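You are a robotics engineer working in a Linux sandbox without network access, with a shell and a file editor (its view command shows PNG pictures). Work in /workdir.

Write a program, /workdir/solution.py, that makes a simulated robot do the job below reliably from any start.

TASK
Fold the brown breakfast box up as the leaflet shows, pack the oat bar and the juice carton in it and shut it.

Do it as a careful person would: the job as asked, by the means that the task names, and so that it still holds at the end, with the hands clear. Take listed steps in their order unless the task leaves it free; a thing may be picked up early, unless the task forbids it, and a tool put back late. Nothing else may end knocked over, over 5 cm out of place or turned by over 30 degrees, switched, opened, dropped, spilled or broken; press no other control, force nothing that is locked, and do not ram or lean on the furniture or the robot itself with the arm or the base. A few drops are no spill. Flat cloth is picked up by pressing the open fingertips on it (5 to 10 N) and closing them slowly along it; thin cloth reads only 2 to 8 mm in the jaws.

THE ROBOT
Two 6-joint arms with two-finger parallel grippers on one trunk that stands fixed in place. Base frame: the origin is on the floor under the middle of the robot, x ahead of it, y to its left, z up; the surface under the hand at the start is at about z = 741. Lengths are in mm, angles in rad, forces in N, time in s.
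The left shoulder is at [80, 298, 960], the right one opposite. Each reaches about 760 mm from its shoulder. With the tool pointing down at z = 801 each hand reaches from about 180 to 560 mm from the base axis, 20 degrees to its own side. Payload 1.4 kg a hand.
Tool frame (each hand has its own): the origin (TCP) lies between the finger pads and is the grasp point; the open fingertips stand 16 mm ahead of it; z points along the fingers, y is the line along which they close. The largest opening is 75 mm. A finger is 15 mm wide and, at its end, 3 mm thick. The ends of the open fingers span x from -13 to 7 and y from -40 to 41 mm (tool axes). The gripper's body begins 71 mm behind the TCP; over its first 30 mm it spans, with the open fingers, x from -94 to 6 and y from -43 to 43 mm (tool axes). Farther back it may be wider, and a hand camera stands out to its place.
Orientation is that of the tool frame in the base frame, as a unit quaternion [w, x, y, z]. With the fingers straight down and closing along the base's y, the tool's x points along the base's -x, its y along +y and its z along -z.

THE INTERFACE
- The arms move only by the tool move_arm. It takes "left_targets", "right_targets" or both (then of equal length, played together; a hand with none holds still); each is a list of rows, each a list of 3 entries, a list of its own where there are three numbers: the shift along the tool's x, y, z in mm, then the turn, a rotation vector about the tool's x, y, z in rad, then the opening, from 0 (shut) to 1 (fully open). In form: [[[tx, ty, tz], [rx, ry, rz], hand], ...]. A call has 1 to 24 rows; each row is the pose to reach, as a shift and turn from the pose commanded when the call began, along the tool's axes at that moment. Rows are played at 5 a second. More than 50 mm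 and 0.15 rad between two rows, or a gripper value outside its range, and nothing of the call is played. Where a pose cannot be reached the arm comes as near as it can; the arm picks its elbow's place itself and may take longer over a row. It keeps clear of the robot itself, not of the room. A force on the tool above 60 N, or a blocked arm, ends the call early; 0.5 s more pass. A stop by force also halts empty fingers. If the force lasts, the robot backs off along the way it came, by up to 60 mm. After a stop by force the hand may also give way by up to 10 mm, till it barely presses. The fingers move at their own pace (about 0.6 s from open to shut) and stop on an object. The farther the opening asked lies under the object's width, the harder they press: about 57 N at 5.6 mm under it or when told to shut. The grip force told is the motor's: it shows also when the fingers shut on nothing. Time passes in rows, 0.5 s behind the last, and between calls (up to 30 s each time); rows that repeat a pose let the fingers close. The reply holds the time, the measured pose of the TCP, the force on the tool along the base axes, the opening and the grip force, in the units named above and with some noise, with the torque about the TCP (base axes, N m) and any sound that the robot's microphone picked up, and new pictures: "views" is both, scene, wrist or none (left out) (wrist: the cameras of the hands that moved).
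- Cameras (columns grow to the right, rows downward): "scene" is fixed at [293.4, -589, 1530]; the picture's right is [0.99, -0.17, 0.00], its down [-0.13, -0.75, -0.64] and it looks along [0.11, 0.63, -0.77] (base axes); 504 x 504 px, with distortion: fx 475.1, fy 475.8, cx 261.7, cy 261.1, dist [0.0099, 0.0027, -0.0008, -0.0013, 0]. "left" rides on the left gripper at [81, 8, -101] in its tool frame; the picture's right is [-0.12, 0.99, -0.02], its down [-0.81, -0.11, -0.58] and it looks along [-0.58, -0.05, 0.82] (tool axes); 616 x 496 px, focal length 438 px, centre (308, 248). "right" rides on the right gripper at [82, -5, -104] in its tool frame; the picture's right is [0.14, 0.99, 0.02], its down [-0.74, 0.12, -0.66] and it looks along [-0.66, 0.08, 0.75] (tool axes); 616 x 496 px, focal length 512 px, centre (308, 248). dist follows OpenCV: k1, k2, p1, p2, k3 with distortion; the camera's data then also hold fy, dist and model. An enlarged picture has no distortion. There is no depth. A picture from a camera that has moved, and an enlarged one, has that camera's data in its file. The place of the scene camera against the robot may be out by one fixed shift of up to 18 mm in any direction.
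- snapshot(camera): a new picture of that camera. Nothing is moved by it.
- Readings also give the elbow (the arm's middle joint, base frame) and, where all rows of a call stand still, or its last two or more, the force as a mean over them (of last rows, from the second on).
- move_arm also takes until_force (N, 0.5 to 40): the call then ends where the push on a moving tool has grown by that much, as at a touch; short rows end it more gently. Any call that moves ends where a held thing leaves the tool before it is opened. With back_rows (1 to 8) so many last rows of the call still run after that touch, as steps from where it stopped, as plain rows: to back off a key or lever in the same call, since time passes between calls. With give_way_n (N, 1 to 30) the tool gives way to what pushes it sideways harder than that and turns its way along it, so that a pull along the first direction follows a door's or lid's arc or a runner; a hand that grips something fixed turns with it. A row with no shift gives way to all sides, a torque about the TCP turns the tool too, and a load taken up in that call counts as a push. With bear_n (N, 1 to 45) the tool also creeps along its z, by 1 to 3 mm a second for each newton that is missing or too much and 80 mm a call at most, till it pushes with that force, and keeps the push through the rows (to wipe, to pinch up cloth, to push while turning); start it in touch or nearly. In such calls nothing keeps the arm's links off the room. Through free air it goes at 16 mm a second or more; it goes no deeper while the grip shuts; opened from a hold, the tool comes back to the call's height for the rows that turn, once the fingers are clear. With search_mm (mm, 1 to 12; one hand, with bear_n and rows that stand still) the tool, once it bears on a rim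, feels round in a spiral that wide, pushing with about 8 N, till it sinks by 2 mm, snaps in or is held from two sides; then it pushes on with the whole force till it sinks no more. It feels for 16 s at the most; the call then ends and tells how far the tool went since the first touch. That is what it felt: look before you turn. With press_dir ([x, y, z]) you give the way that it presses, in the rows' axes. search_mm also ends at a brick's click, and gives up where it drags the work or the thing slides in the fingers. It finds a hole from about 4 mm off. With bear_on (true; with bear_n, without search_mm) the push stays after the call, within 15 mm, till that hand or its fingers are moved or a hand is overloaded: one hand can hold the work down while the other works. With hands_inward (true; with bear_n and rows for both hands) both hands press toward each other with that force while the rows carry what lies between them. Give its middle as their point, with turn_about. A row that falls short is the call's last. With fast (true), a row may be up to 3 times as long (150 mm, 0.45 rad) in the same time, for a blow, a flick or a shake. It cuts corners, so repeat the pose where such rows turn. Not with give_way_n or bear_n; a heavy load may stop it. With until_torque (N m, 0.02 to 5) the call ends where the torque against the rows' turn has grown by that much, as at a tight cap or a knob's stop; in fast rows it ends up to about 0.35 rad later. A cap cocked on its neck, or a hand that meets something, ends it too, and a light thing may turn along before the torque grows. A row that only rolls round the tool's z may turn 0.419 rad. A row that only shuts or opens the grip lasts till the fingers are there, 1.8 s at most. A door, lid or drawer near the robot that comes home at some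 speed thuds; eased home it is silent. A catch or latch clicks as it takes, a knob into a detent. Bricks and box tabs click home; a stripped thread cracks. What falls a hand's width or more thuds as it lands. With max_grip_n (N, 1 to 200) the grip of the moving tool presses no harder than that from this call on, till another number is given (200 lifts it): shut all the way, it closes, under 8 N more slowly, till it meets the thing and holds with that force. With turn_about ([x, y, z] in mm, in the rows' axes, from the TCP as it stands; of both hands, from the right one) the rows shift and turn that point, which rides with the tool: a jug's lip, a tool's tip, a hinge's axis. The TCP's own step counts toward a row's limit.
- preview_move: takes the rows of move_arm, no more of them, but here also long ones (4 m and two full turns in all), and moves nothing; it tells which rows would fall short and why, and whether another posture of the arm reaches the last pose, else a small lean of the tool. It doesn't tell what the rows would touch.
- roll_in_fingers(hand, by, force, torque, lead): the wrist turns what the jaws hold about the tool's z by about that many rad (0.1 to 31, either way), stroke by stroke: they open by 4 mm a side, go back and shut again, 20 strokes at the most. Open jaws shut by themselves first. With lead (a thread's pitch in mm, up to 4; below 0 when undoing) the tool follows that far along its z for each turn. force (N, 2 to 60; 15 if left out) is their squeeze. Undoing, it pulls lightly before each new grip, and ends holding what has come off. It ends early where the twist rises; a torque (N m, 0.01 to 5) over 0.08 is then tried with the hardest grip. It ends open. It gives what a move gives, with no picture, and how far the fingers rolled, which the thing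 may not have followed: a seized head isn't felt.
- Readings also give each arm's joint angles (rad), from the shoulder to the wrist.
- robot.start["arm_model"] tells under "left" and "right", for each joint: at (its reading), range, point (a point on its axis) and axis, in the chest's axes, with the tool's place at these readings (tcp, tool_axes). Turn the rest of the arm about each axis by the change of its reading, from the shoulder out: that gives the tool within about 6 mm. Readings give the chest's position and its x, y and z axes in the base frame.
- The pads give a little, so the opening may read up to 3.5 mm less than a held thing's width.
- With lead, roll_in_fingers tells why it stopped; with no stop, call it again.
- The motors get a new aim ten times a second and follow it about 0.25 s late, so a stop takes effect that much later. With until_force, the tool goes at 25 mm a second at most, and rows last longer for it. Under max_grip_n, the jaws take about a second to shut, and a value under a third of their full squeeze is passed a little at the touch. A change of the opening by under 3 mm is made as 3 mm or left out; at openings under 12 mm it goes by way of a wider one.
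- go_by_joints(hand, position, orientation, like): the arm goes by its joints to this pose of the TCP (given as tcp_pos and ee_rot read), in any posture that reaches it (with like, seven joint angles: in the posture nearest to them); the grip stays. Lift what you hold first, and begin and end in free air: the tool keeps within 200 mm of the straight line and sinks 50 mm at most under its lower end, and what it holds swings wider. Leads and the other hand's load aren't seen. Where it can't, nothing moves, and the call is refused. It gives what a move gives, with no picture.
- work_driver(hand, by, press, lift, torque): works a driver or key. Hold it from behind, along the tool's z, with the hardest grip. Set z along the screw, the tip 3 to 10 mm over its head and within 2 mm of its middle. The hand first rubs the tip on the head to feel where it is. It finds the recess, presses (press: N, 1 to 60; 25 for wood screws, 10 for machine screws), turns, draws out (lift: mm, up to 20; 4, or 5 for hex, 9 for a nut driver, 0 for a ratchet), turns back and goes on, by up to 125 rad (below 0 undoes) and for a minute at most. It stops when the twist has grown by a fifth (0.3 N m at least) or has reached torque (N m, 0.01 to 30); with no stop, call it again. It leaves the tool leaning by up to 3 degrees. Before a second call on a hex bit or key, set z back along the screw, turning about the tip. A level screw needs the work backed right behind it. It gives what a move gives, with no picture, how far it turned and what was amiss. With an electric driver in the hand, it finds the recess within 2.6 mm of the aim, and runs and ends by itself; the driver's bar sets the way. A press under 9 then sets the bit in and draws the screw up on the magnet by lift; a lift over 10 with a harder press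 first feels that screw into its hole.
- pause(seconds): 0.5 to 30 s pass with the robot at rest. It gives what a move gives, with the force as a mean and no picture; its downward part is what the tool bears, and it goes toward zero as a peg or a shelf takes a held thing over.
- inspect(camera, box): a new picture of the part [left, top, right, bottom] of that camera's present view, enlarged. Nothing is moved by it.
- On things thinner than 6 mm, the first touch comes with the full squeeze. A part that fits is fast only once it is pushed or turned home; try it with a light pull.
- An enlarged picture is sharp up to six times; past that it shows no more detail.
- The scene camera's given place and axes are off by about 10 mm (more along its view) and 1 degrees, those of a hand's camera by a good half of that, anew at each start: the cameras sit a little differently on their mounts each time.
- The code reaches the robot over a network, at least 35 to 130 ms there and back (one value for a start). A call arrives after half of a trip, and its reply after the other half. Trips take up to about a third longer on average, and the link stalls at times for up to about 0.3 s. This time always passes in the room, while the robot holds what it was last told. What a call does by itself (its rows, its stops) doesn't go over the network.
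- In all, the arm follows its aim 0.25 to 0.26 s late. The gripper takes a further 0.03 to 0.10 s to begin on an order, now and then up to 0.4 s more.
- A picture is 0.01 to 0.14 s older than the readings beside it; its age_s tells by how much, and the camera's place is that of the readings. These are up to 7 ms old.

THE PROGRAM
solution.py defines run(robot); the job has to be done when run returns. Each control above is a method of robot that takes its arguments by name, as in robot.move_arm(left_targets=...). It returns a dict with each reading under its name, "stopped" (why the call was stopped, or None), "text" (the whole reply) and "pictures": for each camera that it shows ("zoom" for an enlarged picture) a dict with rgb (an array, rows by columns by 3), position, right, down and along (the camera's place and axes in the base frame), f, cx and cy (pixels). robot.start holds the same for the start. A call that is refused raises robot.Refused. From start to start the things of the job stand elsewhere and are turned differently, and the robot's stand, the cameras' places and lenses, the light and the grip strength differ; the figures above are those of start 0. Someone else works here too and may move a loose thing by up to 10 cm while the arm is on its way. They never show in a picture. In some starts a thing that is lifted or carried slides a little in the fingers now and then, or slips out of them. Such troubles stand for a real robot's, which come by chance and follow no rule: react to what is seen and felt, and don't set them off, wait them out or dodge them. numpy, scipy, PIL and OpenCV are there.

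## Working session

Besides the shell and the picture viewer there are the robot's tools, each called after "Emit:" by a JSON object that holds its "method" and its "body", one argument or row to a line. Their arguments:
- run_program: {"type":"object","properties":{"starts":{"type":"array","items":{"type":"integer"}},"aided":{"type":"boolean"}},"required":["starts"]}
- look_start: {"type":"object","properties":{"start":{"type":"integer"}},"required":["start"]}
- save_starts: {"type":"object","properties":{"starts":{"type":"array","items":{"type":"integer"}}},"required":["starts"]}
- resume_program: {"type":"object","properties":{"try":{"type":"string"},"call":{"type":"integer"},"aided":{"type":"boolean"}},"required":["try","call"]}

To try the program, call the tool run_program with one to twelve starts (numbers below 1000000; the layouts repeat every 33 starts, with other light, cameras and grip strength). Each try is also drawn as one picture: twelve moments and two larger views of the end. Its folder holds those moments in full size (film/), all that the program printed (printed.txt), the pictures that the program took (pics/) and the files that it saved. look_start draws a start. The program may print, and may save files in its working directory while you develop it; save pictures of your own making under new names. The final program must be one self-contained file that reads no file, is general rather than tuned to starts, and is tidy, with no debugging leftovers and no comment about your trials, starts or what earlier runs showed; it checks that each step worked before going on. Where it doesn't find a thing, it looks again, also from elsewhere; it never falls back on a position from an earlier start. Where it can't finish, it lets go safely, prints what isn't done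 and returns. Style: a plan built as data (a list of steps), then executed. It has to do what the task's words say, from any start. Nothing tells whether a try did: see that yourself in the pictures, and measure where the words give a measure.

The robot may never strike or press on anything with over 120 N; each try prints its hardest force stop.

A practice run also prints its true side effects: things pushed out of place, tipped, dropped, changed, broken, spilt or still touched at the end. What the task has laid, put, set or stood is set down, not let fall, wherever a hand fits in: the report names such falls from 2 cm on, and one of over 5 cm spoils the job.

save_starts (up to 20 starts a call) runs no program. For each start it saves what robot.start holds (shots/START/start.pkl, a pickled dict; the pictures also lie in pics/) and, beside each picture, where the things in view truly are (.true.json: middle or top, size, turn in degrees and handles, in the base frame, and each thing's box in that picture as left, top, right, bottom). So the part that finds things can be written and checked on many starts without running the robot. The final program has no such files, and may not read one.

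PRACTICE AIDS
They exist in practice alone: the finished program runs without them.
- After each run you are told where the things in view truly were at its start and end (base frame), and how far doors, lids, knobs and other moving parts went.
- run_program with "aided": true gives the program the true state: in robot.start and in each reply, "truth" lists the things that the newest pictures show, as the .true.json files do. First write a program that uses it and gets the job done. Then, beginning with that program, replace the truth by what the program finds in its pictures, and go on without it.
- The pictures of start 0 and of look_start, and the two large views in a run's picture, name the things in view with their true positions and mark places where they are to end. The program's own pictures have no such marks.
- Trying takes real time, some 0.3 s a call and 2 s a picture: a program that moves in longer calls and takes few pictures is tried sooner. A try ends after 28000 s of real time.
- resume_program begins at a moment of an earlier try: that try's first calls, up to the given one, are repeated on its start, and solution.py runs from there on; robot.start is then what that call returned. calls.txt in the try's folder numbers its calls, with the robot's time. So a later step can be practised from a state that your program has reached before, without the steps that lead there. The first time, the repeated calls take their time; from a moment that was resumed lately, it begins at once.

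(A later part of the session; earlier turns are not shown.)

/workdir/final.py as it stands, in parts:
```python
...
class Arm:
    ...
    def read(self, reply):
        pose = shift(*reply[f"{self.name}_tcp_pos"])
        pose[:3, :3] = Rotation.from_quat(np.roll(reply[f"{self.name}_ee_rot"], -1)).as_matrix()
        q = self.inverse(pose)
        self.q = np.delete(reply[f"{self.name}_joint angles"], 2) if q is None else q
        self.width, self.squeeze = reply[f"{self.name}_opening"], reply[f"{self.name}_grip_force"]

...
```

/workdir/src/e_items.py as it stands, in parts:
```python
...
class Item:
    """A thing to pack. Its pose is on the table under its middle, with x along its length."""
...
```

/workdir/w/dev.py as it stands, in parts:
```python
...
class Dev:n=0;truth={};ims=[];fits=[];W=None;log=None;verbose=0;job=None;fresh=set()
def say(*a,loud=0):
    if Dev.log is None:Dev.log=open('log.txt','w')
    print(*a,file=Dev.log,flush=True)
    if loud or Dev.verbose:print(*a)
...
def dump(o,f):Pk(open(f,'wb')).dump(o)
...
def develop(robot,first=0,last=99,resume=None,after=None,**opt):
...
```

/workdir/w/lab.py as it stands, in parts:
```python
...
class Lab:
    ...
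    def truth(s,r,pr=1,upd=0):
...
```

View /workdir/w/m149.png

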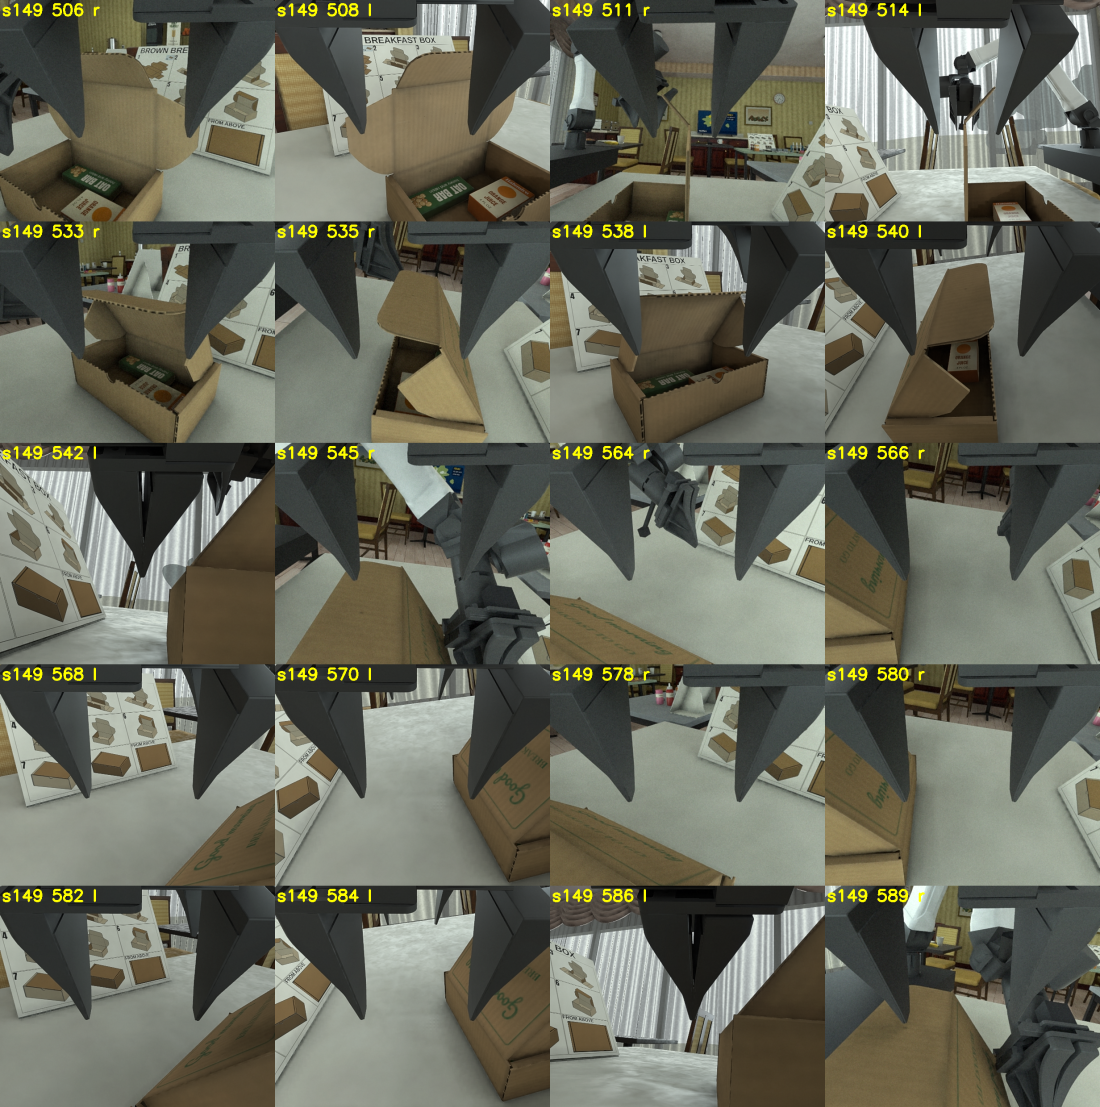

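View /workdir/w/m53.png

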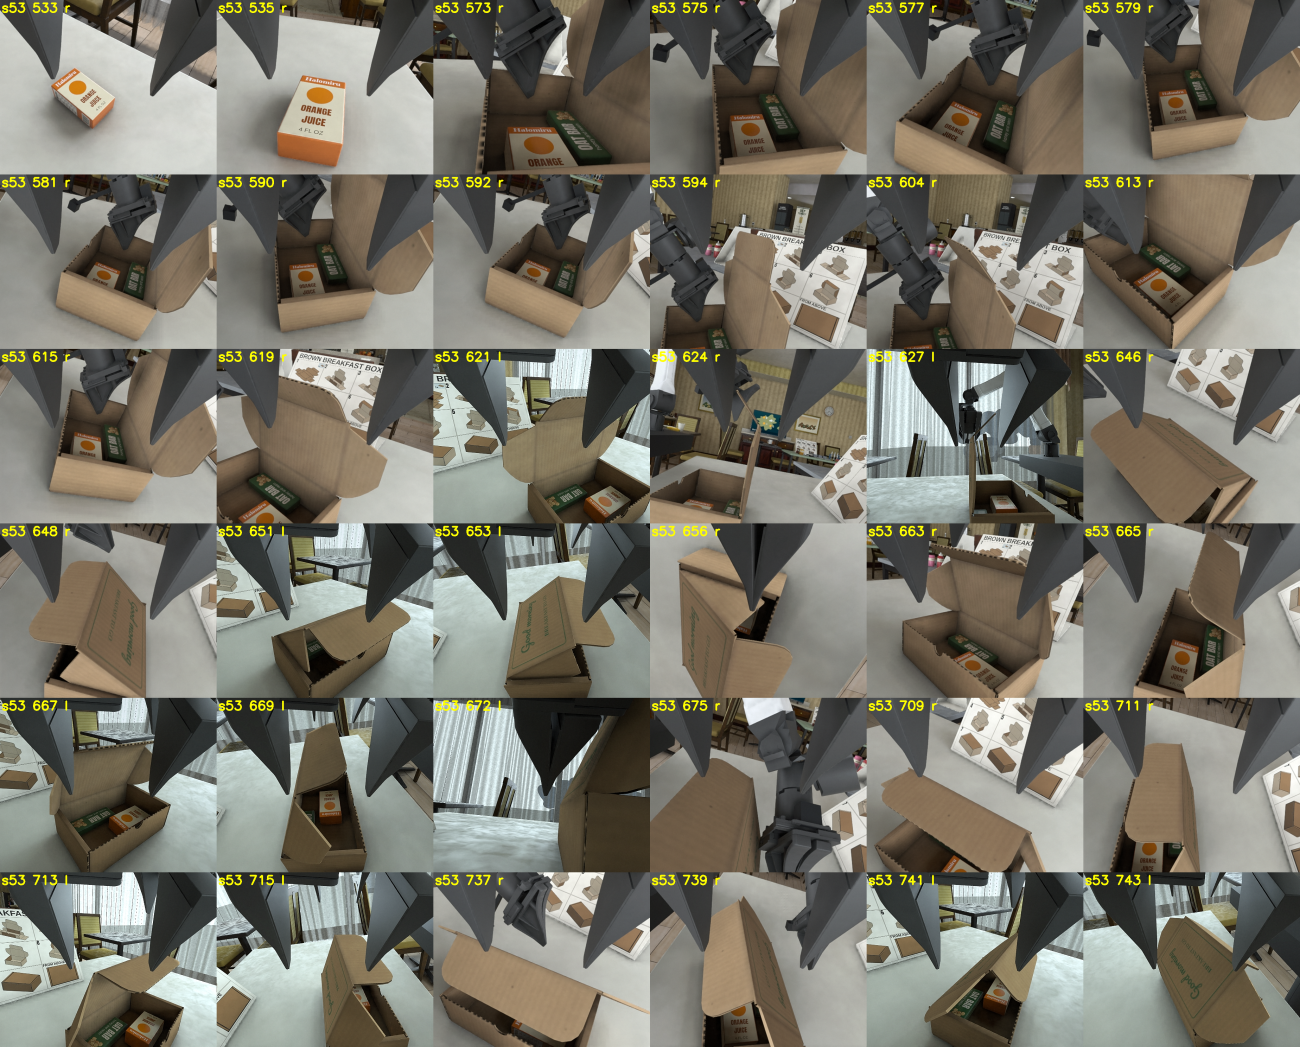

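View /workdir/w/m112.png

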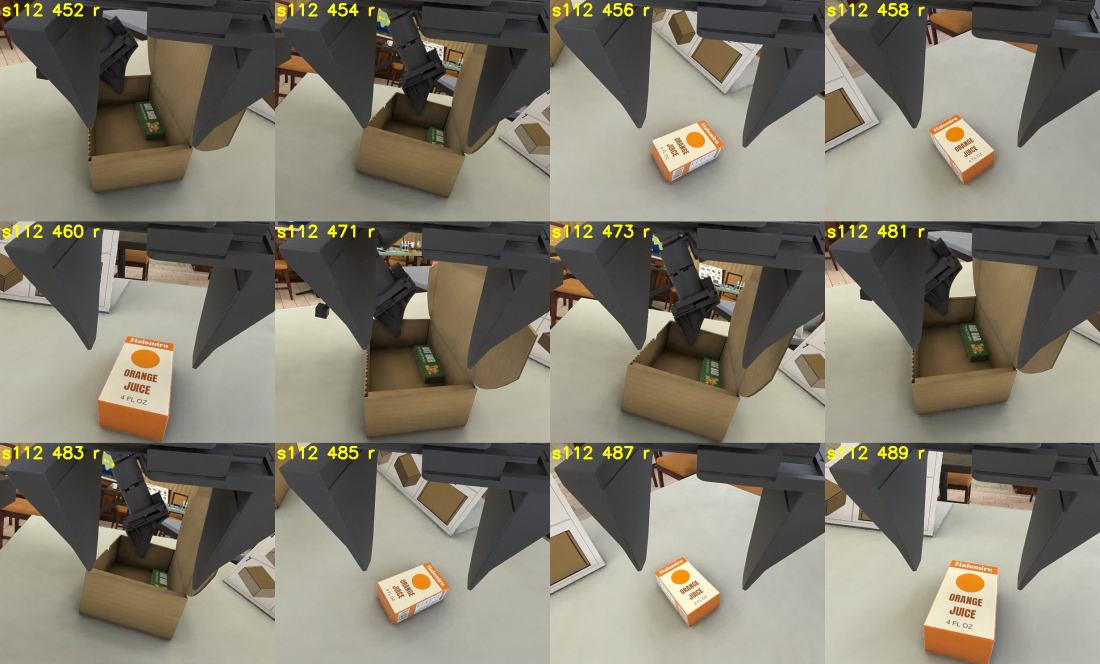

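```bash
cd /workdir && cat >> w/dev.py <<'EOF'
_seen_at=Item.seen_at
def seen_at(s,pose,view,*a):
    r=_seen_at(s,pose,view,*a);V=copy.deepcopy(view);V.raw=(V.raw-.5).clip(0,255).astype('uint8')
    dump((s,pose,V,Dev.truth.get(s.name),Dev.W,r),f'seen{Dev.n:03}.pkl');say('   seen_at',Dev.n,s.name,r)
    return r
Item.seen_at=seen_at
EOF
cat > solution.py <<'EOF'
exec(open('/workdir/w/dev.py').read())
def run(robot):develop(robot)
EOF
sed -n '/def seen_at/,/^$/p;/def outline/,/^$/p;/def mask/,/^$/p' src/e_items.py
```

```text
    def mask(self, view):
        """The pixels of this thing's colour, and those of the cream labels that adjoin them."""
        red, green, blue = cv2.split(np.log(view.raw / view.camera.white))
        shown = ~view.hidden & (view.raw.max(-1) > 25)
        coloured = self.colour(red, green, blue) & shown
        cream = (cv2.blur(green - blue, (5, 5)) > .05) & (red - blue < .25) & (green > -.25) & shown
        cream = cv2.morphologyEx(cream.astype("uint8"), cv2.MORPH_OPEN, np.ones((5, 5)))
        _, patches = cv2.connectedComponents(cv2.dilate(cream, np.ones((7, 7))))
        return cream & np.isin(patches, patches[coloured]) | coloured

    def seen_at(self, pose, view, slack):
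        """Whether a view shows this thing's colour at a pose, and next to none just beside it."""
        def count(margin):
            corners = view.project(apply(pose, self.CORNERS * (self.size + (2 * margin, 2 * margin, 2))))[0]
            hull = cv2.convexHull(corners.clip(-5000, 5000).astype("int32"))
            area = cv2.fillConvexPoly(np.zeros_like(mask), hull, 1) & ~view.hidden
            return (mask & area).sum(), area.sum()
```

Emit:
{"method": "run_program", "body": {
  "starts": [111,149,53,112,54,55,56,57,58,59],
  "aided": true
}}

```text
start 111: the program ran to its end; ended at 1395 s after 623 calls; force stops 0; side effects: togo lid is still touched; togo flap is still touched; picture: runs/190_start111/film.png
truly, at the start (base frame, mm): brown breakfast box middle [393.0, 104.0, 743.0], turned -89.0 degrees; oat bar middle [391.0, -240.0, 751.0], turned -13.0 degrees; brown breakfast box inside top [397.0, 104.0, 745.0], turned -89.0 degrees; juice carton middle [257.0, 445.0, 756.0], turned 154.0 degrees; brown breakfast box left inner wall middle [389.0, 322.0, 743.0], turned to 0.0 degrees (shut 90.0, open 0.0); brown breakfast box left wall top middle [390.0, 284.0, 743.0], turned to 0.0 degrees (shut 90.0, open 0.0); brown breakfast box left outer wall middle [390.0, 247.0, 743.0], turned to 0.0 degrees (shut 90.0, open 0.0); brown breakfast box right front ear middle [297.0, -33.0, 743.0], turned to -0.0 degrees (shut 90.0, open 0.0); brown breakfast box left front ear middle [291.0, 236.0, 743.0], turned to -0.0 degrees (shut 90.0, open 0.0); brown breakfast box front wall middle [293.0, 102.0, 743.0], turned to 0.0 degrees (shut 90.0, open 0.0); brown breakfast box left back ear middle [490.0, 241.0, 743.0], turned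 to 0.0 degrees (shut 90.0, open 0.0); brown breakfast box right outer wall middle [396.0, -39.0, 743.0], turned to 0.0 degrees (shut 90.0, open 0.0); brown breakfast box right wall top middle [397.0, -77.0, 743.0], turned to 0.0 degrees (shut 90.0, open 0.0); brown breakfast box right inner wall middle [398.0, -114.0, 743.0], turned to 0.0 degrees (shut 90.0, open 0.0); brown breakfast box right back ear middle [496.0, -29.0, 743.0], turned to 0.0 degrees (shut 90.0, open 0.0); brown breakfast box left lid wing middle [592.0, 231.0, 743.0], turned to 0.0 degrees (shut 90.0, open 0.0)
truly, at the end (base frame, mm): brown breakfast box middle [230.0, 23.0, 743.0], turned -91.0 degrees; brown breakfast box inside top [234.0, 23.0, 745.0], turned -91.0 degrees; juice carton middle [216.0, 66.0, 759.0], turned -3.0 degrees; brown breakfast box lid middle [234.0, 23.0, 835.0], turned to 68.8 degrees (shut 90.0, open 0.0); brown breakfast box back wall middle [296.0, 22.0, 778.0], turned to 91.1 degrees (shut 90.0, open 0.0); brown breakfast box tuck flap middle [142.0, 25.0, 857.0], turned to 19.2 degrees (shut 90.0, open 0.0); brown breakfast box right lid wing middle [222.0, -74.0, 811.0], turned to 88.7 degrees (shut 90.0, open 0.0); brown breakfast box right wall top middle [228.0, -82.0, 813.0], turned to 83.0 degrees (shut 90.0, open 0.0); brown breakfast box front wall middle [164.0, 24.0, 778.0], turned to 90.0 degrees (shut 90.0, open 0.0); brown breakfast box right outer wall middle [228.0, -85.0, 778.0], turned to 89.6 degrees (shut 90.0, open 0.0); brown breakfast box left lid wing middle [226.0, 121.0, 811.0], turned to 88.7 degrees (shut 90.0, open 0.0); brown breakfast box left wall top middle [232.0, 128.0, 813.0], turned to 84.4 degrees (shut 90.0, open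 0.0)
truly, parts that move: brown breakfast box left inner wall turns from 90 (shut) to 0 (open) degrees: 0 at the start, 0 to 109.6 on the way, 94.9 at the end; brown breakfast box left wall top turns from 90 (shut) to 0 (open) degrees: 0 at the start, 0 to 99.5 on the way, 84.4 at the end; brown breakfast box left outer wall turns from 90 (shut) to 0 (open) degrees: 0 at the start, 0 to 90.4 on the way, 89.6 at the end; brown breakfast box right front ear turns from 90 (shut) to 0 (open) degrees: -0 at the start, -39.8 to 137.6 on the way, 89.6 at the end; brown breakfast box left front ear turns from 90 (shut) to 0 (open) degrees: -0 at the start, -39.5 to 147.9 on the way, 89.6 at the end; brown breakfast box front wall turns from 90 (shut) to 0 (open) degrees: 0 at the start, -0.2 to 152 on the way, 90 at the end; brown breakfast box left back ear turns from 90 (shut) to 0 (open) degrees: 0 at the start, -1.9 to 145.4 on the way, 89.6 at the end; brown breakfast box right outer wall turns from 90 (shut) to 0 (open) degrees: 0 at the start, -0.6 to 90.4 on the way, 89.6 at the end
Could not tuck the flap in (attempt 1): the box does not look as expected.
Could not tuck the flap in (attempt 2): the box is no longer where it was.
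Could not tuck the flap in (attempt 3): a pose was out of reach.
TROUBLE 623 could not tuck the flap in ['carry_out:48']

start 149: the program ran to its end; ended at 1344 s after 585 calls; force stops 0; side effects: togo lid is still touched; togo flap is still touched; picture: runs/190_start149/film.png
truly, at the start (base frame, mm): brown breakfast box middle [303.0, -57.0, 742.0], turned -92.0 degrees; oat bar middle [318.0, 307.0, 750.0], turned 170.0 degrees; brown breakfast box inside top [307.0, -57.0, 744.0], turned -92.0 degrees; juice carton middle [439.0, -327.0, 757.0], turned 2.0 degrees; brown breakfast box right back ear middle [398.0, -195.0, 742.0], turned to 0.0 degrees (shut 90.0, open 0.0); brown breakfast box right outer wall middle [298.0, -199.0, 742.0], turned to 0.0 degrees (shut 90.0, open 0.0); brown breakfast box right wall top middle [297.0, -237.0, 742.0], turned to 0.0 degrees (shut 90.0, open 0.0); brown breakfast box left wall top middle [310.0, 124.0, 742.0], turned to 0.0 degrees (shut 90.0, open 0.0); brown breakfast box back wall middle [405.0, -60.0, 742.0], turned to -0.0 degrees (shut 90.0, open 0.0); brown breakfast box left outer wall middle [309.0, 86.0, 742.0], turned to 0.0 degrees (shut 90.0, open 0.0); brown breakfast box left inner wall middle [311.0, 161.0, 742.0], turned to 0.0 degrees (shut 90.0, open 0.0); brown breakfast box right inner wall middle [296.0, -275.0, 742.0], turned to 0.0 degrees (shut 90.0, open 0.0); brown breakfast box right lid wing middle [500.0, -187.0, 742.0], turned to 0.0 degrees (shut 90.0, open 0.0); brown breakfast box left back ear middle [408.0, 75.0, 742.0], turned to 0.0 degrees (shut 90.0, open 0.0); brown breakfast box left front ear middle [209.0, 82.0, 742.0], turned to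 -0.0 degrees (shut 90.0, open 0.0); brown breakfast box right front ear middle [199.0, -188.0, 742.0], turned to -0.0 degrees (shut 90.0, open 0.0)
truly, at the end (base frame, mm): oat bar middle [292.0, 13.0, 753.0], turned 110.0 degrees; brown breakfast box left lid wing middle [223.0, 64.0, 809.0], turned to 88.7 degrees (shut 90.0, open 0.0); brown breakfast box left wall top middle [226.0, 73.0, 811.0], turned to 87.0 degrees (shut 90.0, open 0.0); brown breakfast box lid middle [265.0, -24.0, 833.0], turned to 68.8 degrees (shut 90.0, open 0.0); brown breakfast box back wall middle [323.0, -4.0, 777.0], turned to 91.1 degrees (shut 90.0, open 0.0); brown breakfast box left inner wall middle [227.0, 70.0, 778.0], turned to 92.4 degrees (shut 90.0, open 0.0); brown breakfast box left outer wall middle [225.0, 77.0, 777.0], turned to 89.6 degrees (shut 90.0, open 0.0); brown breakfast box tuck flap middle [178.0, -55.0, 857.0], turned to 17.6 degrees (shut 90.0, open 0.0); brown breakfast box front wall middle [198.0, -48.0, 776.0], turned to 89.6 degrees (shut 90.0, open 0.0); brown breakfast box right outer wall middle [297.0, -128.0, 777.0], turned to 89.6 degrees (shut 90.0, open 0.0); leaflet middle [758.0, -65.0, 873.0], turned -93.0 degrees
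truly, parts that move: brown breakfast box right back ear turns from 90 (shut) to 0 (open) degrees: 0 at the start, 0 to 145.7 on the way, 89.6 at the end; brown breakfast box right outer wall turns from 90 (shut) to 0 (open) degrees: 0 at the start, -1.2 to 90.4 on the way, 89.6 at the end; brown breakfast box right wall top turns from 90 (shut) to 0 (open) degrees: 0 at the start, 0 to 92.3 on the way, 84.4 at the end; brown breakfast box left wall top turns from 90 (shut) to 0 (open) degrees: 0 at the start, 0 to 99.3 on the way, 87 at the end; brown breakfast box back wall turns from 90 (shut) to 0 (open) degrees: -0 at the start, -0 to 98 on the way, 91.1 at the end; brown breakfast box left outer wall turns from 90 (shut) to 0 (open) degrees: 0 at the start, -0.2 to 90.4 on the way, 89.6 at the end; brown breakfast box left inner wall turns from 90 (shut) to 0 (open) degrees: 0 at the start, 0 to 111.1 on the way, 92.4 at the end; brown breakfast box right inner wall turns from 90 (shut) to 0 (open) degrees: 0 at the start, 0 to 111.8 on the way, 95 at the end
Could not tuck the flap in (attempt 1): the box does not look as expected.
Could not tuck the flap in (attempt 2): the box does not look as expected.
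Could not tuck the flap in (attempt 3): a pose was out of reach.
TROUBLE 585 could not tuck the flap in ['carry_out:48']

start 53: the program ran to its end; ended at 599 s after 291 calls; force stops 0; side effects: togo back is still touched; togo left back ear is still touched; togo left inner is still touched; picture: runs/190_start53/film.png
truly, at the start (base frame, mm): brown breakfast box middle [355.0, 125.0, 732.0], turned -83.0 degrees; oat bar middle [249.0, 452.0, 739.0], turned -122.0 degrees; brown breakfast box inside top [359.0, 126.0, 733.0], turned -83.0 degrees; juice carton middle [422.0, -290.0, 746.0], turned -113.0 degrees; brown breakfast box left wall top middle [333.0, 305.0, 732.0], turned to 0.0 degrees (shut 90.0, open 0.0); brown breakfast box left outer wall middle [337.0, 267.0, 732.0], turned to 0.0 degrees (shut 90.0, open 0.0); brown breakfast box left inner wall middle [328.0, 342.0, 732.0], turned to 0.0 degrees (shut 90.0, open 0.0); brown breakfast box left back ear middle [437.0, 272.0, 732.0], turned to 0.0 degrees (shut 90.0, open 0.0); brown breakfast box left front ear middle [240.0, 247.0, 732.0], turned to -0.0 degrees (shut 90.0, open 0.0); brown breakfast box left lid wing middle [540.0, 273.0, 732.0], turned to 0.0 degrees (shut 90.0, open 0.0); brown breakfast box back wall middle [456.0, 138.0, 732.0], turned to -0.0 degrees (shut 90.0, open 0.0); brown breakfast box front wall middle [255.0, 113.0, 732.0], turned to 0.0 degrees (shut 90.0, open 0.0); brown breakfast box lid middle [554.0, 150.0, 732.0], turned to 0.0 degrees (shut 90.0, open 0.0); brown breakfast box right back ear middle [471.0, 4.0, 732.0], turned to 0.0 degrees (shut 90.0, open 0.0); brown breakfast box right outer wall middle [373.0, -16.0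, 732.0], turned to 0.0 degrees (shut 90.0, open 0.0); brown breakfast box tuck flap middle [649.0, 162.0, 732.0], turned to -0.0 degrees (shut 90.0, open 0.0)
truly, at the end (base frame, mm): brown breakfast box middle [449.0, -11.0, 742.0], turned -87.0 degrees; oat bar middle [578.0, 330.0, 739.0], turned -176.0 degrees; brown breakfast box inside top [453.0, -10.0, 743.0], turned -87.0 degrees; brown breakfast box left back ear middle [509.0, 130.0, 766.0], turned to -0.7 degrees (shut 90.0, open 0.0); brown breakfast box right front ear middle [358.0, -151.0, 750.0], turned to -1.2 degrees (shut 90.0, open 0.0); brown breakfast box left lid wing middle [511.0, 124.0, 869.0], turned to 1.5 degrees (shut 90.0, open 0.0); brown breakfast box left outer wall middle [441.0, 132.0, 733.0], turned to 1.1 degrees (shut 90.0, open 0.0); brown breakfast box back wall middle [517.0, -5.0, 776.0], turned to 88.3 degrees (shut 90.0, open 0.0); brown breakfast box left wall top middle [439.0, 170.0, 732.0], turned to 1.3 degrees (shut 90.0, open 0.0); brown breakfast box lid middle [519.0, 2.0, 875.0], turned to 0.7 degrees (shut 90.0, open 0.0); brown breakfast box left inner wall middle [436.0, 207.0, 732.0], turned to 1.2 degrees (shut 90.0, open 0.0); brown breakfast box right outer wall middle [458.0, -153.0, 751.0], turned to 0.2 degrees (shut 90.0, open 0.0); brown breakfast box right wall top middle [460.0, -191.0, 753.0], turned to 1.0 degrees (shut 90.0, open 0.0); brown breakfast box front wall middle [349.0, -17.0, 742.0], turned to 0.7 degrees (shut 90.0, open 0.0); brown breakfast box right inner wall middle [462.0, -228.0, 756.0], turned to 0.3 degrees (shut 90.0, open 0.0); brown breakfast box left front ear middle [342.0, 118.0, 734.0], turned to 1.3 degrees (shut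 90.0, open 0.0)
truly, parts that move: brown breakfast box left wall top turns from 90 (shut) to 0 (open) degrees: 0 at the start, 0 to 1.3 on the way, 1.3 at the end; brown breakfast box left outer wall turns from 90 (shut) to 0 (open) degrees: 0 at the start, -1.1 to 1.3 on the way, 1.1 at the end; brown breakfast box left inner wall turns from 90 (shut) to 0 (open) degrees: 0 at the start, 0 to 1.2 on the way, 1.2 at the end; brown breakfast box left back ear turns from 90 (shut) to 0 (open) degrees: 0 at the start, -7.7 to 0.4 on the way, -0.7 at the end; brown breakfast box left front ear turns from 90 (shut) to 0 (open) degrees: -0 at the start, -0 to 1.3 on the way, 1.3 at the end; brown breakfast box left lid wing turns from 90 (shut) to 0 (open) degrees: 0 at the start, 0 to 6 on the way, 1.5 at the end; brown breakfast box back wall turns from 90 (shut) to 0 (open) degrees: -0 at the start, -0 to 93.9 on the way, 88.3 at the end; brown breakfast box front wall turns from 90 (shut) to 0 (open) degrees: 0 at the start, 0 to 1.2 on the way, 0.7 at the end
Could not raise the front wall (attempt 1): the right hand does not hold the card.
Could not raise the front wall (attempt 2): the right hand does not hold the card.
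Could not raise the front wall (attempt 3): a pose was out of reach.
TROUBLE 291 could not raise the front wall ['carry_out:48']

start 112: the program ran to its end; ended at 1109 s after 492 calls; force stops 0; side effects: togo left side is still touched; togo left inner is still touched; picture: runs/190_start112/film.png
truly, at the start (base frame, mm): brown breakfast box middle [352.0, -46.0, 735.0], turned -90.0 degrees; oat bar middle [434.0, 348.0, 742.0], turned -64.0 degrees; brown breakfast box inside top [356.0, -46.0, 736.0], turned -90.0 degrees; juice carton middle [430.0, -437.0, 750.0], turned -149.0 degrees; brown breakfast box right wall top middle [354.0, -226.0, 735.0], turned to 0.0 degrees (shut 90.0, open 0.0); brown breakfast box right outer wall middle [353.0, -189.0, 735.0], turned to 0.0 degrees (shut 90.0, open 0.0); brown breakfast box left outer wall middle [351.0, 97.0, 735.0], turned to 0.0 degrees (shut 90.0, open 0.0); brown breakfast box left wall top middle [351.0, 135.0, 735.0], turned to 0.0 degrees (shut 90.0, open 0.0); brown breakfast box right inner wall middle [354.0, -264.0, 735.0], turned to 0.0 degrees (shut 90.0, open 0.0); brown breakfast box left front ear middle [252.0, 89.0, 735.0], turned to -0.0 degrees (shut 90.0, open 0.0); brown breakfast box left inner wall middle [351.0, 173.0, 735.0], turned to 0.0 degrees (shut 90.0, open 0.0); brown breakfast box right back ear middle [453.0, -180.0, 735.0], turned to 0.0 degrees (shut 90.0, open 0.0); brown breakfast box left back ear middle [451.0, 90.0, 735.0], turned to 0.0 degrees (shut 90.0, open 0.0); brown breakfast box front wall middle [252.0, -46.0, 735.0], turned to 0.0 degrees (shut 90.0, open 0.0); brown breakfast box back wall middle [453.0, -45.0,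 735.0], turned to -0.0 degrees (shut 90.0, open 0.0); brown breakfast box right lid wing middle [555.0, -167.0, 735.0], turned to 0.0 degrees (shut 90.0, open 0.0)
truly, at the end (base frame, mm): brown breakfast box middle [447.0, 98.0, 735.0], turned -115.0 degrees; oat bar middle [506.0, 114.0, 745.0], turned -115.0 degrees; brown breakfast box inside top [450.0, 96.0, 736.0], turned -115.0 degrees; juice carton middle [581.0, -328.0, 750.0], turned -93.0 degrees; brown breakfast box left outer wall middle [493.0, 196.0, 769.0], turned to 89.7 degrees (shut 90.0, open 0.0); brown breakfast box left wall top middle [491.0, 193.0, 804.0], turned to 86.6 degrees (shut 90.0, open 0.0); brown breakfast box left front ear middle [458.0, 209.0, 768.0], turned to 89.6 degrees (shut 90.0, open 0.0); brown breakfast box front wall middle [386.0, 126.0, 769.0], turned to 89.5 degrees (shut 90.0, open 0.0); brown breakfast box left lid wing middle [560.0, 181.0, 870.0], turned to 0.0 degrees (shut 90.0, open 0.0); brown breakfast box back wall middle [507.0, 70.0, 769.0], turned to 89.6 degrees (shut 90.0, open 0.0); brown breakfast box lid middle [508.0, 70.0, 869.0], turned to 0.0 degrees (shut 90.0, open 0.0); brown breakfast box right inner wall middle [404.0, 6.0, 770.0], turned to 91.7 degrees (shut 90.0, open 0.0); brown breakfast box right wall top middle [402.0, 3.0, 804.0], turned to 87.7 degrees (shut 90.0, open 0.0); brown breakfast box right front ear middle [369.0, 18.0, 768.0], turned to 89.6 degrees (shut 90.0, open 0.0); brown breakfast box right outer wall middle [401.0, 0.0, 769.0], turned to 89.6 degrees (shut 90.0, open 0.0); brown breakfast box right back ear middle [436.0, -13.0, 768.0], turned to 89.6 degrees (shut 90.0, open 0.0)
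truly, parts that move: brown breakfast box right wall top turns from 90 (shut) to 0 (open) degrees: 0 at the start, 0 to 94.4 on the way, 87.7 at the end; brown breakfast box right outer wall turns from 90 (shut) to 0 (open) degrees: 0 at the start, -0.6 to 90.4 on the way, 89.6 at the end; brown breakfast box left outer wall turns from 90 (shut) to 0 (open) degrees: 0 at the start, -1 to 90.3 on the way, 89.7 at the end; brown breakfast box left wall top turns from 90 (shut) to 0 (open) degrees: 0 at the start, 0 to 99.2 on the way, 86.6 at the end; brown breakfast box right inner wall turns from 90 (shut) to 0 (open) degrees: 0 at the start, 0 to 111.5 on the way, 91.7 at the end; brown breakfast box left front ear turns from 90 (shut) to 0 (open) degrees: -0 at the start, -75.9 to 147 on the way, 89.6 at the end; brown breakfast box left inner wall turns from 90 (shut) to 0 (open) degrees: 0 at the start, 0 to 108.1 on the way, 93.8 at the end; brown breakfast box right back ear turns from 90 (shut) to 0 (open) degrees: 0 at the start, 0 to 143.1 on the way, 89.6 at the end
Could not pack the juice carton (attempt 1): the juice carton was not taken.
Could not pack the juice carton (attempt 2): the juice carton was not taken.
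Could not pack the juice carton (attempt 3): the juice carton was not taken.
TROUBLE 492 could not pack the juice carton ['carry_out:48']

start 54: the program ran to its end; ended at 1317 s after 590 calls; force stops 0; side effects: none; picture: runs/190_start54/film.png
truly, at the start (base frame, mm): brown breakfast box middle [317.0, 22.0, 739.0], turned -84.0 degrees; oat bar middle [375.0, -324.0, 748.0], turned 105.0 degrees; brown breakfast box inside top [321.0, 23.0, 741.0], turned -84.0 degrees; juice carton middle [535.0, 376.0, 753.0], turned -129.0 degrees; brown breakfast box right outer wall middle [331.0, -120.0, 739.0], turned to 0.0 degrees (shut 90.0, open 0.0); brown breakfast box left back ear middle [403.0, 166.0, 739.0], turned to 0.0 degrees (shut 90.0, open 0.0); brown breakfast box left outer wall middle [303.0, 165.0, 739.0], turned to 0.0 degrees (shut 90.0, open 0.0); brown breakfast box right wall top middle [334.0, -158.0, 739.0], turned to 0.0 degrees (shut 90.0, open 0.0); brown breakfast box left wall top middle [300.0, 202.0, 739.0], turned to 0.0 degrees (shut 90.0, open 0.0); brown breakfast box right front ear middle [231.0, -122.0, 739.0], turned to -0.0 degrees (shut 90.0, open 0.0); brown breakfast box left inner wall middle [296.0, 239.0, 739.0], turned to 0.0 degrees (shut 90.0, open 0.0); brown breakfast box right back ear middle [429.0, -102.0, 739.0], turned to 0.0 degrees (shut 90.0, open 0.0); brown breakfast box right inner wall middle [338.0, -195.0, 739.0], turned to 0.0 degrees (shut 90.0, open 0.0); brown breakfast box front wall middle [217.0, 13.0, 739.0], turned to 0.0 degrees (shut 90.0, open 0.0); brown breakfast box left lid wing middle [506.0, 164.0, 739.0], turned to 0.0 degrees (shut 90.0, open 0.0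); brown breakfast box back wall middle [418.0, 32.0, 739.0], turned to -0.0 degrees (shut 90.0, open 0.0)
truly, at the end (base frame, mm): brown breakfast box left wall top middle [438.0, 113.0, 809.0], turned to 85.0 degrees (shut 90.0, open 0.0); brown breakfast box right wall top middle [444.0, -97.0, 809.0], turned to 85.4 degrees (shut 90.0, open 0.0); brown breakfast box left lid wing middle [438.0, 105.0, 780.0], turned to 89.1 degrees (shut 90.0, open 0.0); brown breakfast box right front ear middle [407.0, -98.0, 773.0], turned to 89.6 degrees (shut 90.0, open 0.0); brown breakfast box right lid wing middle [444.0, -89.0, 780.0], turned to 89.1 degrees (shut 90.0, open 0.0); brown breakfast box left inner wall middle [438.0, 109.0, 775.0], turned to 94.4 degrees (shut 90.0, open 0.0); brown breakfast box left outer wall middle [438.0, 117.0, 774.0], turned to 89.6 degrees (shut 90.0, open 0.0); brown breakfast box right inner wall middle [444.0, -93.0, 775.0], turned to 94.0 degrees (shut 90.0, open 0.0); brown breakfast box right outer wall middle [444.0, -100.0, 774.0], turned to 89.6 degrees (shut 90.0, open 0.0); brown breakfast box lid middle [441.0, 8.0, 806.0], turned to 91.0 degrees (shut 90.0, open 0.0); brown breakfast box front wall middle [374.0, 6.0, 774.0], turned to 89.3 degrees (shut 90.0, open 0.0); brown breakfast box tuck flap middle [377.0, 6.0, 773.0], turned to 88.7 degrees (shut 90.0, open 0.0); brown breakfast box back wall middle [507.0, 10.0, 774.0], turned to 91.1 degrees (shut 90.0, open 0.0); leaflet middle [784.0, 124.0, 871.0], turned -83.0 degrees
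truly, parts that move: brown breakfast box right outer wall turns from 90 (shut) to 0 (open) degrees: 0 at the start, -0.2 to 90.4 on the way, 89.6 at the end; brown breakfast box left back ear turns from 90 (shut) to 0 (open) degrees: 0 at the start, -1.3 to 144.1 on the way, 89.6 at the end; brown breakfast box left outer wall turns from 90 (shut) to 0 (open) degrees: 0 at the start, -1.1 to 90.3 on the way, 89.6 at the end; brown breakfast box right wall top turns from 90 (shut) to 0 (open) degrees: 0 at the start, 0 to 97.6 on the way, 85.4 at the end; brown breakfast box left wall top turns from 90 (shut) to 0 (open) degrees: 0 at the start, 0 to 99.6 on the way, 85 at the end; brown breakfast box right front ear turns from 90 (shut) to 0 (open) degrees: -0 at the start, -76.2 to 138 on the way, 89.6 at the end; brown breakfast box left inner wall turns from 90 (shut) to 0 (open) degrees: 0 at the start, 0 to 110.1 on the way, 94.4 at the end; brown breakfast box right back ear turns from 90 (shut) to 0 (open) degrees: 0 at the start, 0 to 144 on the way, 89.6 at the end
done 1870s

start 55: the program ran to its end; ended at 1376 s after 632 calls; force stops 0; side effects: none; picture: runs/190_start55/film.png
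truly, at the start (base frame, mm): brown breakfast box middle [401.0, 141.0, 745.0], turned -93.0 degrees; oat bar middle [368.0, -196.0, 753.0], turned -15.0 degrees; brown breakfast box inside top [405.0, 140.0, 747.0], turned -93.0 degrees; juice carton middle [323.0, 426.0, 758.0], turned 107.0 degrees; brown breakfast box right front ear middle [295.0, 10.0, 745.0], turned to -0.0 degrees (shut 90.0, open 0.0); brown breakfast box right outer wall middle [394.0, -2.0, 745.0], turned to 0.0 degrees (shut 90.0, open 0.0); brown breakfast box right wall top middle [393.0, -40.0, 745.0], turned to 0.0 degrees (shut 90.0, open 0.0); brown breakfast box right inner wall middle [391.0, -77.0, 745.0], turned to 0.0 degrees (shut 90.0, open 0.0); brown breakfast box front wall middle [300.0, 145.0, 745.0], turned to 0.0 degrees (shut 90.0, open 0.0); brown breakfast box left front ear middle [307.0, 280.0, 745.0], turned to -0.0 degrees (shut 90.0, open 0.0); brown breakfast box left outer wall middle [407.0, 284.0, 745.0], turned to 0.0 degrees (shut 90.0, open 0.0); brown breakfast box left wall top middle [409.0, 321.0, 745.0], turned to 0.0 degrees (shut 90.0, open 0.0); brown breakfast box left inner wall middle [410.0, 359.0, 745.0], turned to 0.0 degrees (shut 90.0, open 0.0); brown breakfast box right back ear middle [494.0, 1.0, 745.0], turned to 0.0 degrees (shut 90.0, open 0.0); brown breakfast box left back ear middle [506.0, 271.0, 745.0], turned to 0.0 degrees (shut 90.0, open 0.0); brown breakfast box back wall middle [502.0, 136.0, 745.0], turned to -0.0 degrees (shut 90.0, open 0.0)
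truly, at the end (base frame, mm): brown breakfast box left wall top middle [428.0, 113.0, 814.0], turned to 84.6 degrees (shut 90.0, open 0.0); brown breakfast box right wall top middle [433.0, -98.0, 814.0], turned to 86.0 degrees (shut 90.0, open 0.0); brown breakfast box left lid wing middle [428.0, 105.0, 786.0], turned to 89.1 degrees (shut 90.0, open 0.0); brown breakfast box left inner wall middle [428.0, 109.0, 781.0], turned to 94.8 degrees (shut 90.0, open 0.0); brown breakfast box left outer wall middle [428.0, 116.0, 780.0], turned to 89.6 degrees (shut 90.0, open 0.0); brown breakfast box right lid wing middle [433.0, -90.0, 786.0], turned to 89.1 degrees (shut 90.0, open 0.0); brown breakfast box lid middle [431.0, 8.0, 812.0], turned to 90.9 degrees (shut 90.0, open 0.0); brown breakfast box right inner wall middle [433.0, -94.0, 781.0], turned to 93.4 degrees (shut 90.0, open 0.0); brown breakfast box right outer wall middle [434.0, -101.0, 780.0], turned to 89.6 degrees (shut 90.0, open 0.0); brown breakfast box right front ear middle [397.0, -99.0, 779.0], turned to 89.6 degrees (shut 90.0, open 0.0); brown breakfast box front wall middle [364.0, 6.0, 779.0], turned to 89.3 degrees (shut 90.0, open 0.0); brown breakfast box tuck flap middle [367.0, 6.0, 778.0], turned to 88.7 degrees (shut 90.0, open 0.0); brown breakfast box back wall middle [496.0, 9.0, 780.0], turned to 91.1 degrees (shut 90.0, open 0.0)
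truly, parts that move: brown breakfast box right front ear turns from 90 (shut) to 0 (open) degrees: -0 at the start, -76.6 to 139.1 on the way, 89.6 at the end; brown breakfast box right outer wall turns from 90 (shut) to 0 (open) degrees: 0 at the start, -0.5 to 90.4 on the way, 89.6 at the end; brown breakfast box right wall top turns from 90 (shut) to 0 (open) degrees: 0 at the start, -0.1 to 97 on the way, 86 at the end; brown breakfast box right inner wall turns from 90 (shut) to 0 (open) degrees: 0 at the start, -0.2 to 109.5 on the way, 93.4 at the end; brown breakfast box front wall turns from 90 (shut) to 0 (open) degrees: 0 at the start, -0.2 to 162 on the way, 89.3 at the end; brown breakfast box left front ear turns from 90 (shut) to 0 (open) degrees: -0 at the start, -76.6 to 145.5 on the way, 89.6 at the end; brown breakfast box left outer wall turns from 90 (shut) to 0 (open) degrees: 0 at the start, 0 to 90.4 on the way, 89.6 at the end; brown breakfast box left wall top turns from 90 (shut) to 0 (open) degrees: 0 at the start, 0 to 99.5 on the way, 84.6 at the end
done 1925s

start 56: the program ran to its end; ended at 1385 s after 603 calls; force stops 0; side effects: none; picture: runs/190_start56/film.png
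truly, at the start (base frame, mm): brown breakfast box middle [415.0, 57.0, 740.0], turned -139.0 degrees; oat bar middle [526.0, -319.0, 748.0], turned 18.0 degrees; brown breakfast box inside top [418.0, 54.0, 742.0], turned -139.0 degrees; juice carton middle [360.0, 367.0, 754.0], turned -147.0 degrees; brown breakfast box right inner wall middle [252.0, -88.0, 740.0], turned to 0.0 degrees (shut 90.0, open 0.0); brown breakfast box right wall top middle [279.0, -63.0, 740.0], turned to 0.0 degrees (shut 90.0, open 0.0); brown breakfast box right back ear middle [380.0, -107.0, 740.0], turned to 0.0 degrees (shut 90.0, open 0.0); brown breakfast box front wall middle [348.0, 132.0, 740.0], turned to 0.0 degrees (shut 90.0, open 0.0); brown breakfast box right outer wall middle [308.0, -38.0, 740.0], turned to 0.0 degrees (shut 90.0, open 0.0); brown breakfast box left front ear middle [450.0, 221.0, 740.0], turned to -0.0 degrees (shut 90.0, open 0.0); brown breakfast box right lid wing middle [456.0, -176.0, 740.0], turned to 0.0 degrees (shut 90.0, open 0.0); brown breakfast box right front ear middle [248.0, 42.0, 740.0], turned to -0.0 degrees (shut 90.0, open 0.0); brown breakfast box left outer wall middle [522.0, 151.0, 740.0], turned to 0.0 degrees (shut 90.0, open 0.0); brown breakfast box back wall middle [482.0, -19.0, 740.0], turned to -0.0 degrees (shut 90.0, open 0.0); brown breakfast box left wall top middle [551.0, 176.0, 740.0], turned to 0.0 degrees (shut 90.0, open 0.0); brown breakfast box lid middle [548.0, -94.0, 740.0], turned to 0.0 degrees (shut 90.0, open 0.0)
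truly, at the end (base frame, mm): brown breakfast box left wall top middle [452.0, 113.0, 810.0], turned to 83.2 degrees (shut 90.0, open 0.0); brown breakfast box right wall top middle [458.0, -98.0, 810.0], turned to 84.4 degrees (shut 90.0, open 0.0); brown breakfast box left front ear middle [416.0, 112.0, 774.0], turned to 89.6 degrees (shut 90.0, open 0.0); brown breakfast box left lid wing middle [453.0, 105.0, 781.0], turned to 89.1 degrees (shut 90.0, open 0.0); brown breakfast box left inner wall middle [453.0, 109.0, 776.0], turned to 96.1 degrees (shut 90.0, open 0.0); brown breakfast box left outer wall middle [452.0, 116.0, 775.0], turned to 89.6 degrees (shut 90.0, open 0.0); brown breakfast box lid middle [456.0, 8.0, 807.0], turned to 90.9 degrees (shut 90.0, open 0.0); brown breakfast box right lid wing middle [458.0, -90.0, 781.0], turned to 89.1 degrees (shut 90.0, open 0.0); brown breakfast box right front ear middle [421.0, -99.0, 774.0], turned to 89.6 degrees (shut 90.0, open 0.0); brown breakfast box right inner wall middle [458.0, -94.0, 776.0], turned to 95.0 degrees (shut 90.0, open 0.0); brown breakfast box right outer wall middle [458.0, -101.0, 775.0], turned to 89.6 degrees (shut 90.0, open 0.0); brown breakfast box front wall middle [388.0, 6.0, 775.0], turned to 89.3 degrees (shut 90.0, open 0.0); brown breakfast box tuck flap middle [391.0, 6.0, 774.0], turned to 88.7 degrees (shut 90.0, open 0.0); brown breakfast box back wall middle [521.0, 9.0, 775.0], turned to 91.1 degrees (shut 90.0, open 0.0); leaflet middle [825.0, 9.0, 871.0], turned -93.0 degrees
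truly, parts that move: brown breakfast box right inner wall turns from 90 (shut) to 0 (open) degrees: 0 at the start, 0 to 111.9 on the way, 95 at the end; brown breakfast box right wall top turns from 90 (shut) to 0 (open) degrees: 0 at the start, 0 to 94.5 on the way, 84.4 at the end; brown breakfast box right back ear turns from 90 (shut) to 0 (open) degrees: 0 at the start, 0 to 146.1 on the way, 89.6 at the end; brown breakfast box front wall turns from 90 (shut) to 0 (open) degrees: 0 at the start, -1.1 to 161.8 on the way, 89.3 at the end; brown breakfast box right outer wall turns from 90 (shut) to 0 (open) degrees: 0 at the start, -0.9 to 90.4 on the way, 89.6 at the end; brown breakfast box left front ear turns from 90 (shut) to 0 (open) degrees: -0 at the start, -76.1 to 144.2 on the way, 89.6 at the end; brown breakfast box right lid wing turns from 90 (shut) to 0 (open) degrees: 0 at the start, 0 to 92.9 on the way, 89.1 at the end; brown breakfast box right front ear turns from 90 (shut) to 0 (open) degrees: -0 at the start, -76.1 to 138.3 on the way, 89.6 at the end
done 1922s

start 57: the program ran to its end; ended at 1363 s after 609 calls; force stops 0; side effects: none; picture: runs/190_start57/film.png
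truly, at the start (base frame, mm): brown breakfast box middle [324.0, 82.0, 742.0], turned -87.0 degrees; oat bar middle [384.0, 438.0, 750.0], turned -19.0 degrees; brown breakfast box inside top [328.0, 82.0, 743.0], turned -87.0 degrees; juice carton middle [356.0, -315.0, 756.0], turned 101.0 degrees; brown breakfast box right wall top middle [332.0, -99.0, 742.0], turned to 0.0 degrees (shut 90.0, open 0.0); brown breakfast box right outer wall middle [330.0, -61.0, 742.0], turned to 0.0 degrees (shut 90.0, open 0.0); brown breakfast box right inner wall middle [334.0, -136.0, 742.0], turned to 0.0 degrees (shut 90.0, open 0.0); brown breakfast box left outer wall middle [318.0, 225.0, 742.0], turned to 0.0 degrees (shut 90.0, open 0.0); brown breakfast box left wall top middle [316.0, 262.0, 742.0], turned to 0.0 degrees (shut 90.0, open 0.0); brown breakfast box right front ear middle [230.0, -58.0, 742.0], turned to -0.0 degrees (shut 90.0, open 0.0); brown breakfast box left back ear middle [418.0, 221.0, 742.0], turned to 0.0 degrees (shut 90.0, open 0.0); brown breakfast box left inner wall middle [315.0, 300.0, 742.0], turned to 0.0 degrees (shut 90.0, open 0.0); brown breakfast box right back ear middle [430.0, -49.0, 742.0], turned to 0.0 degrees (shut 90.0, open 0.0); brown breakfast box left front ear middle [219.0, 212.0, 742.0], turned to -0.0 degrees (shut 90.0, open 0.0); brown breakfast box back wall middle [425.0, 86.0, 742.0], turned to -0.0 degrees (shut 90.0, open 0.0); brown breakfast box front wall middle [223.0, 77.0, 742.0], turned to 0.0 degrees (shut 90.0, open 0.0)
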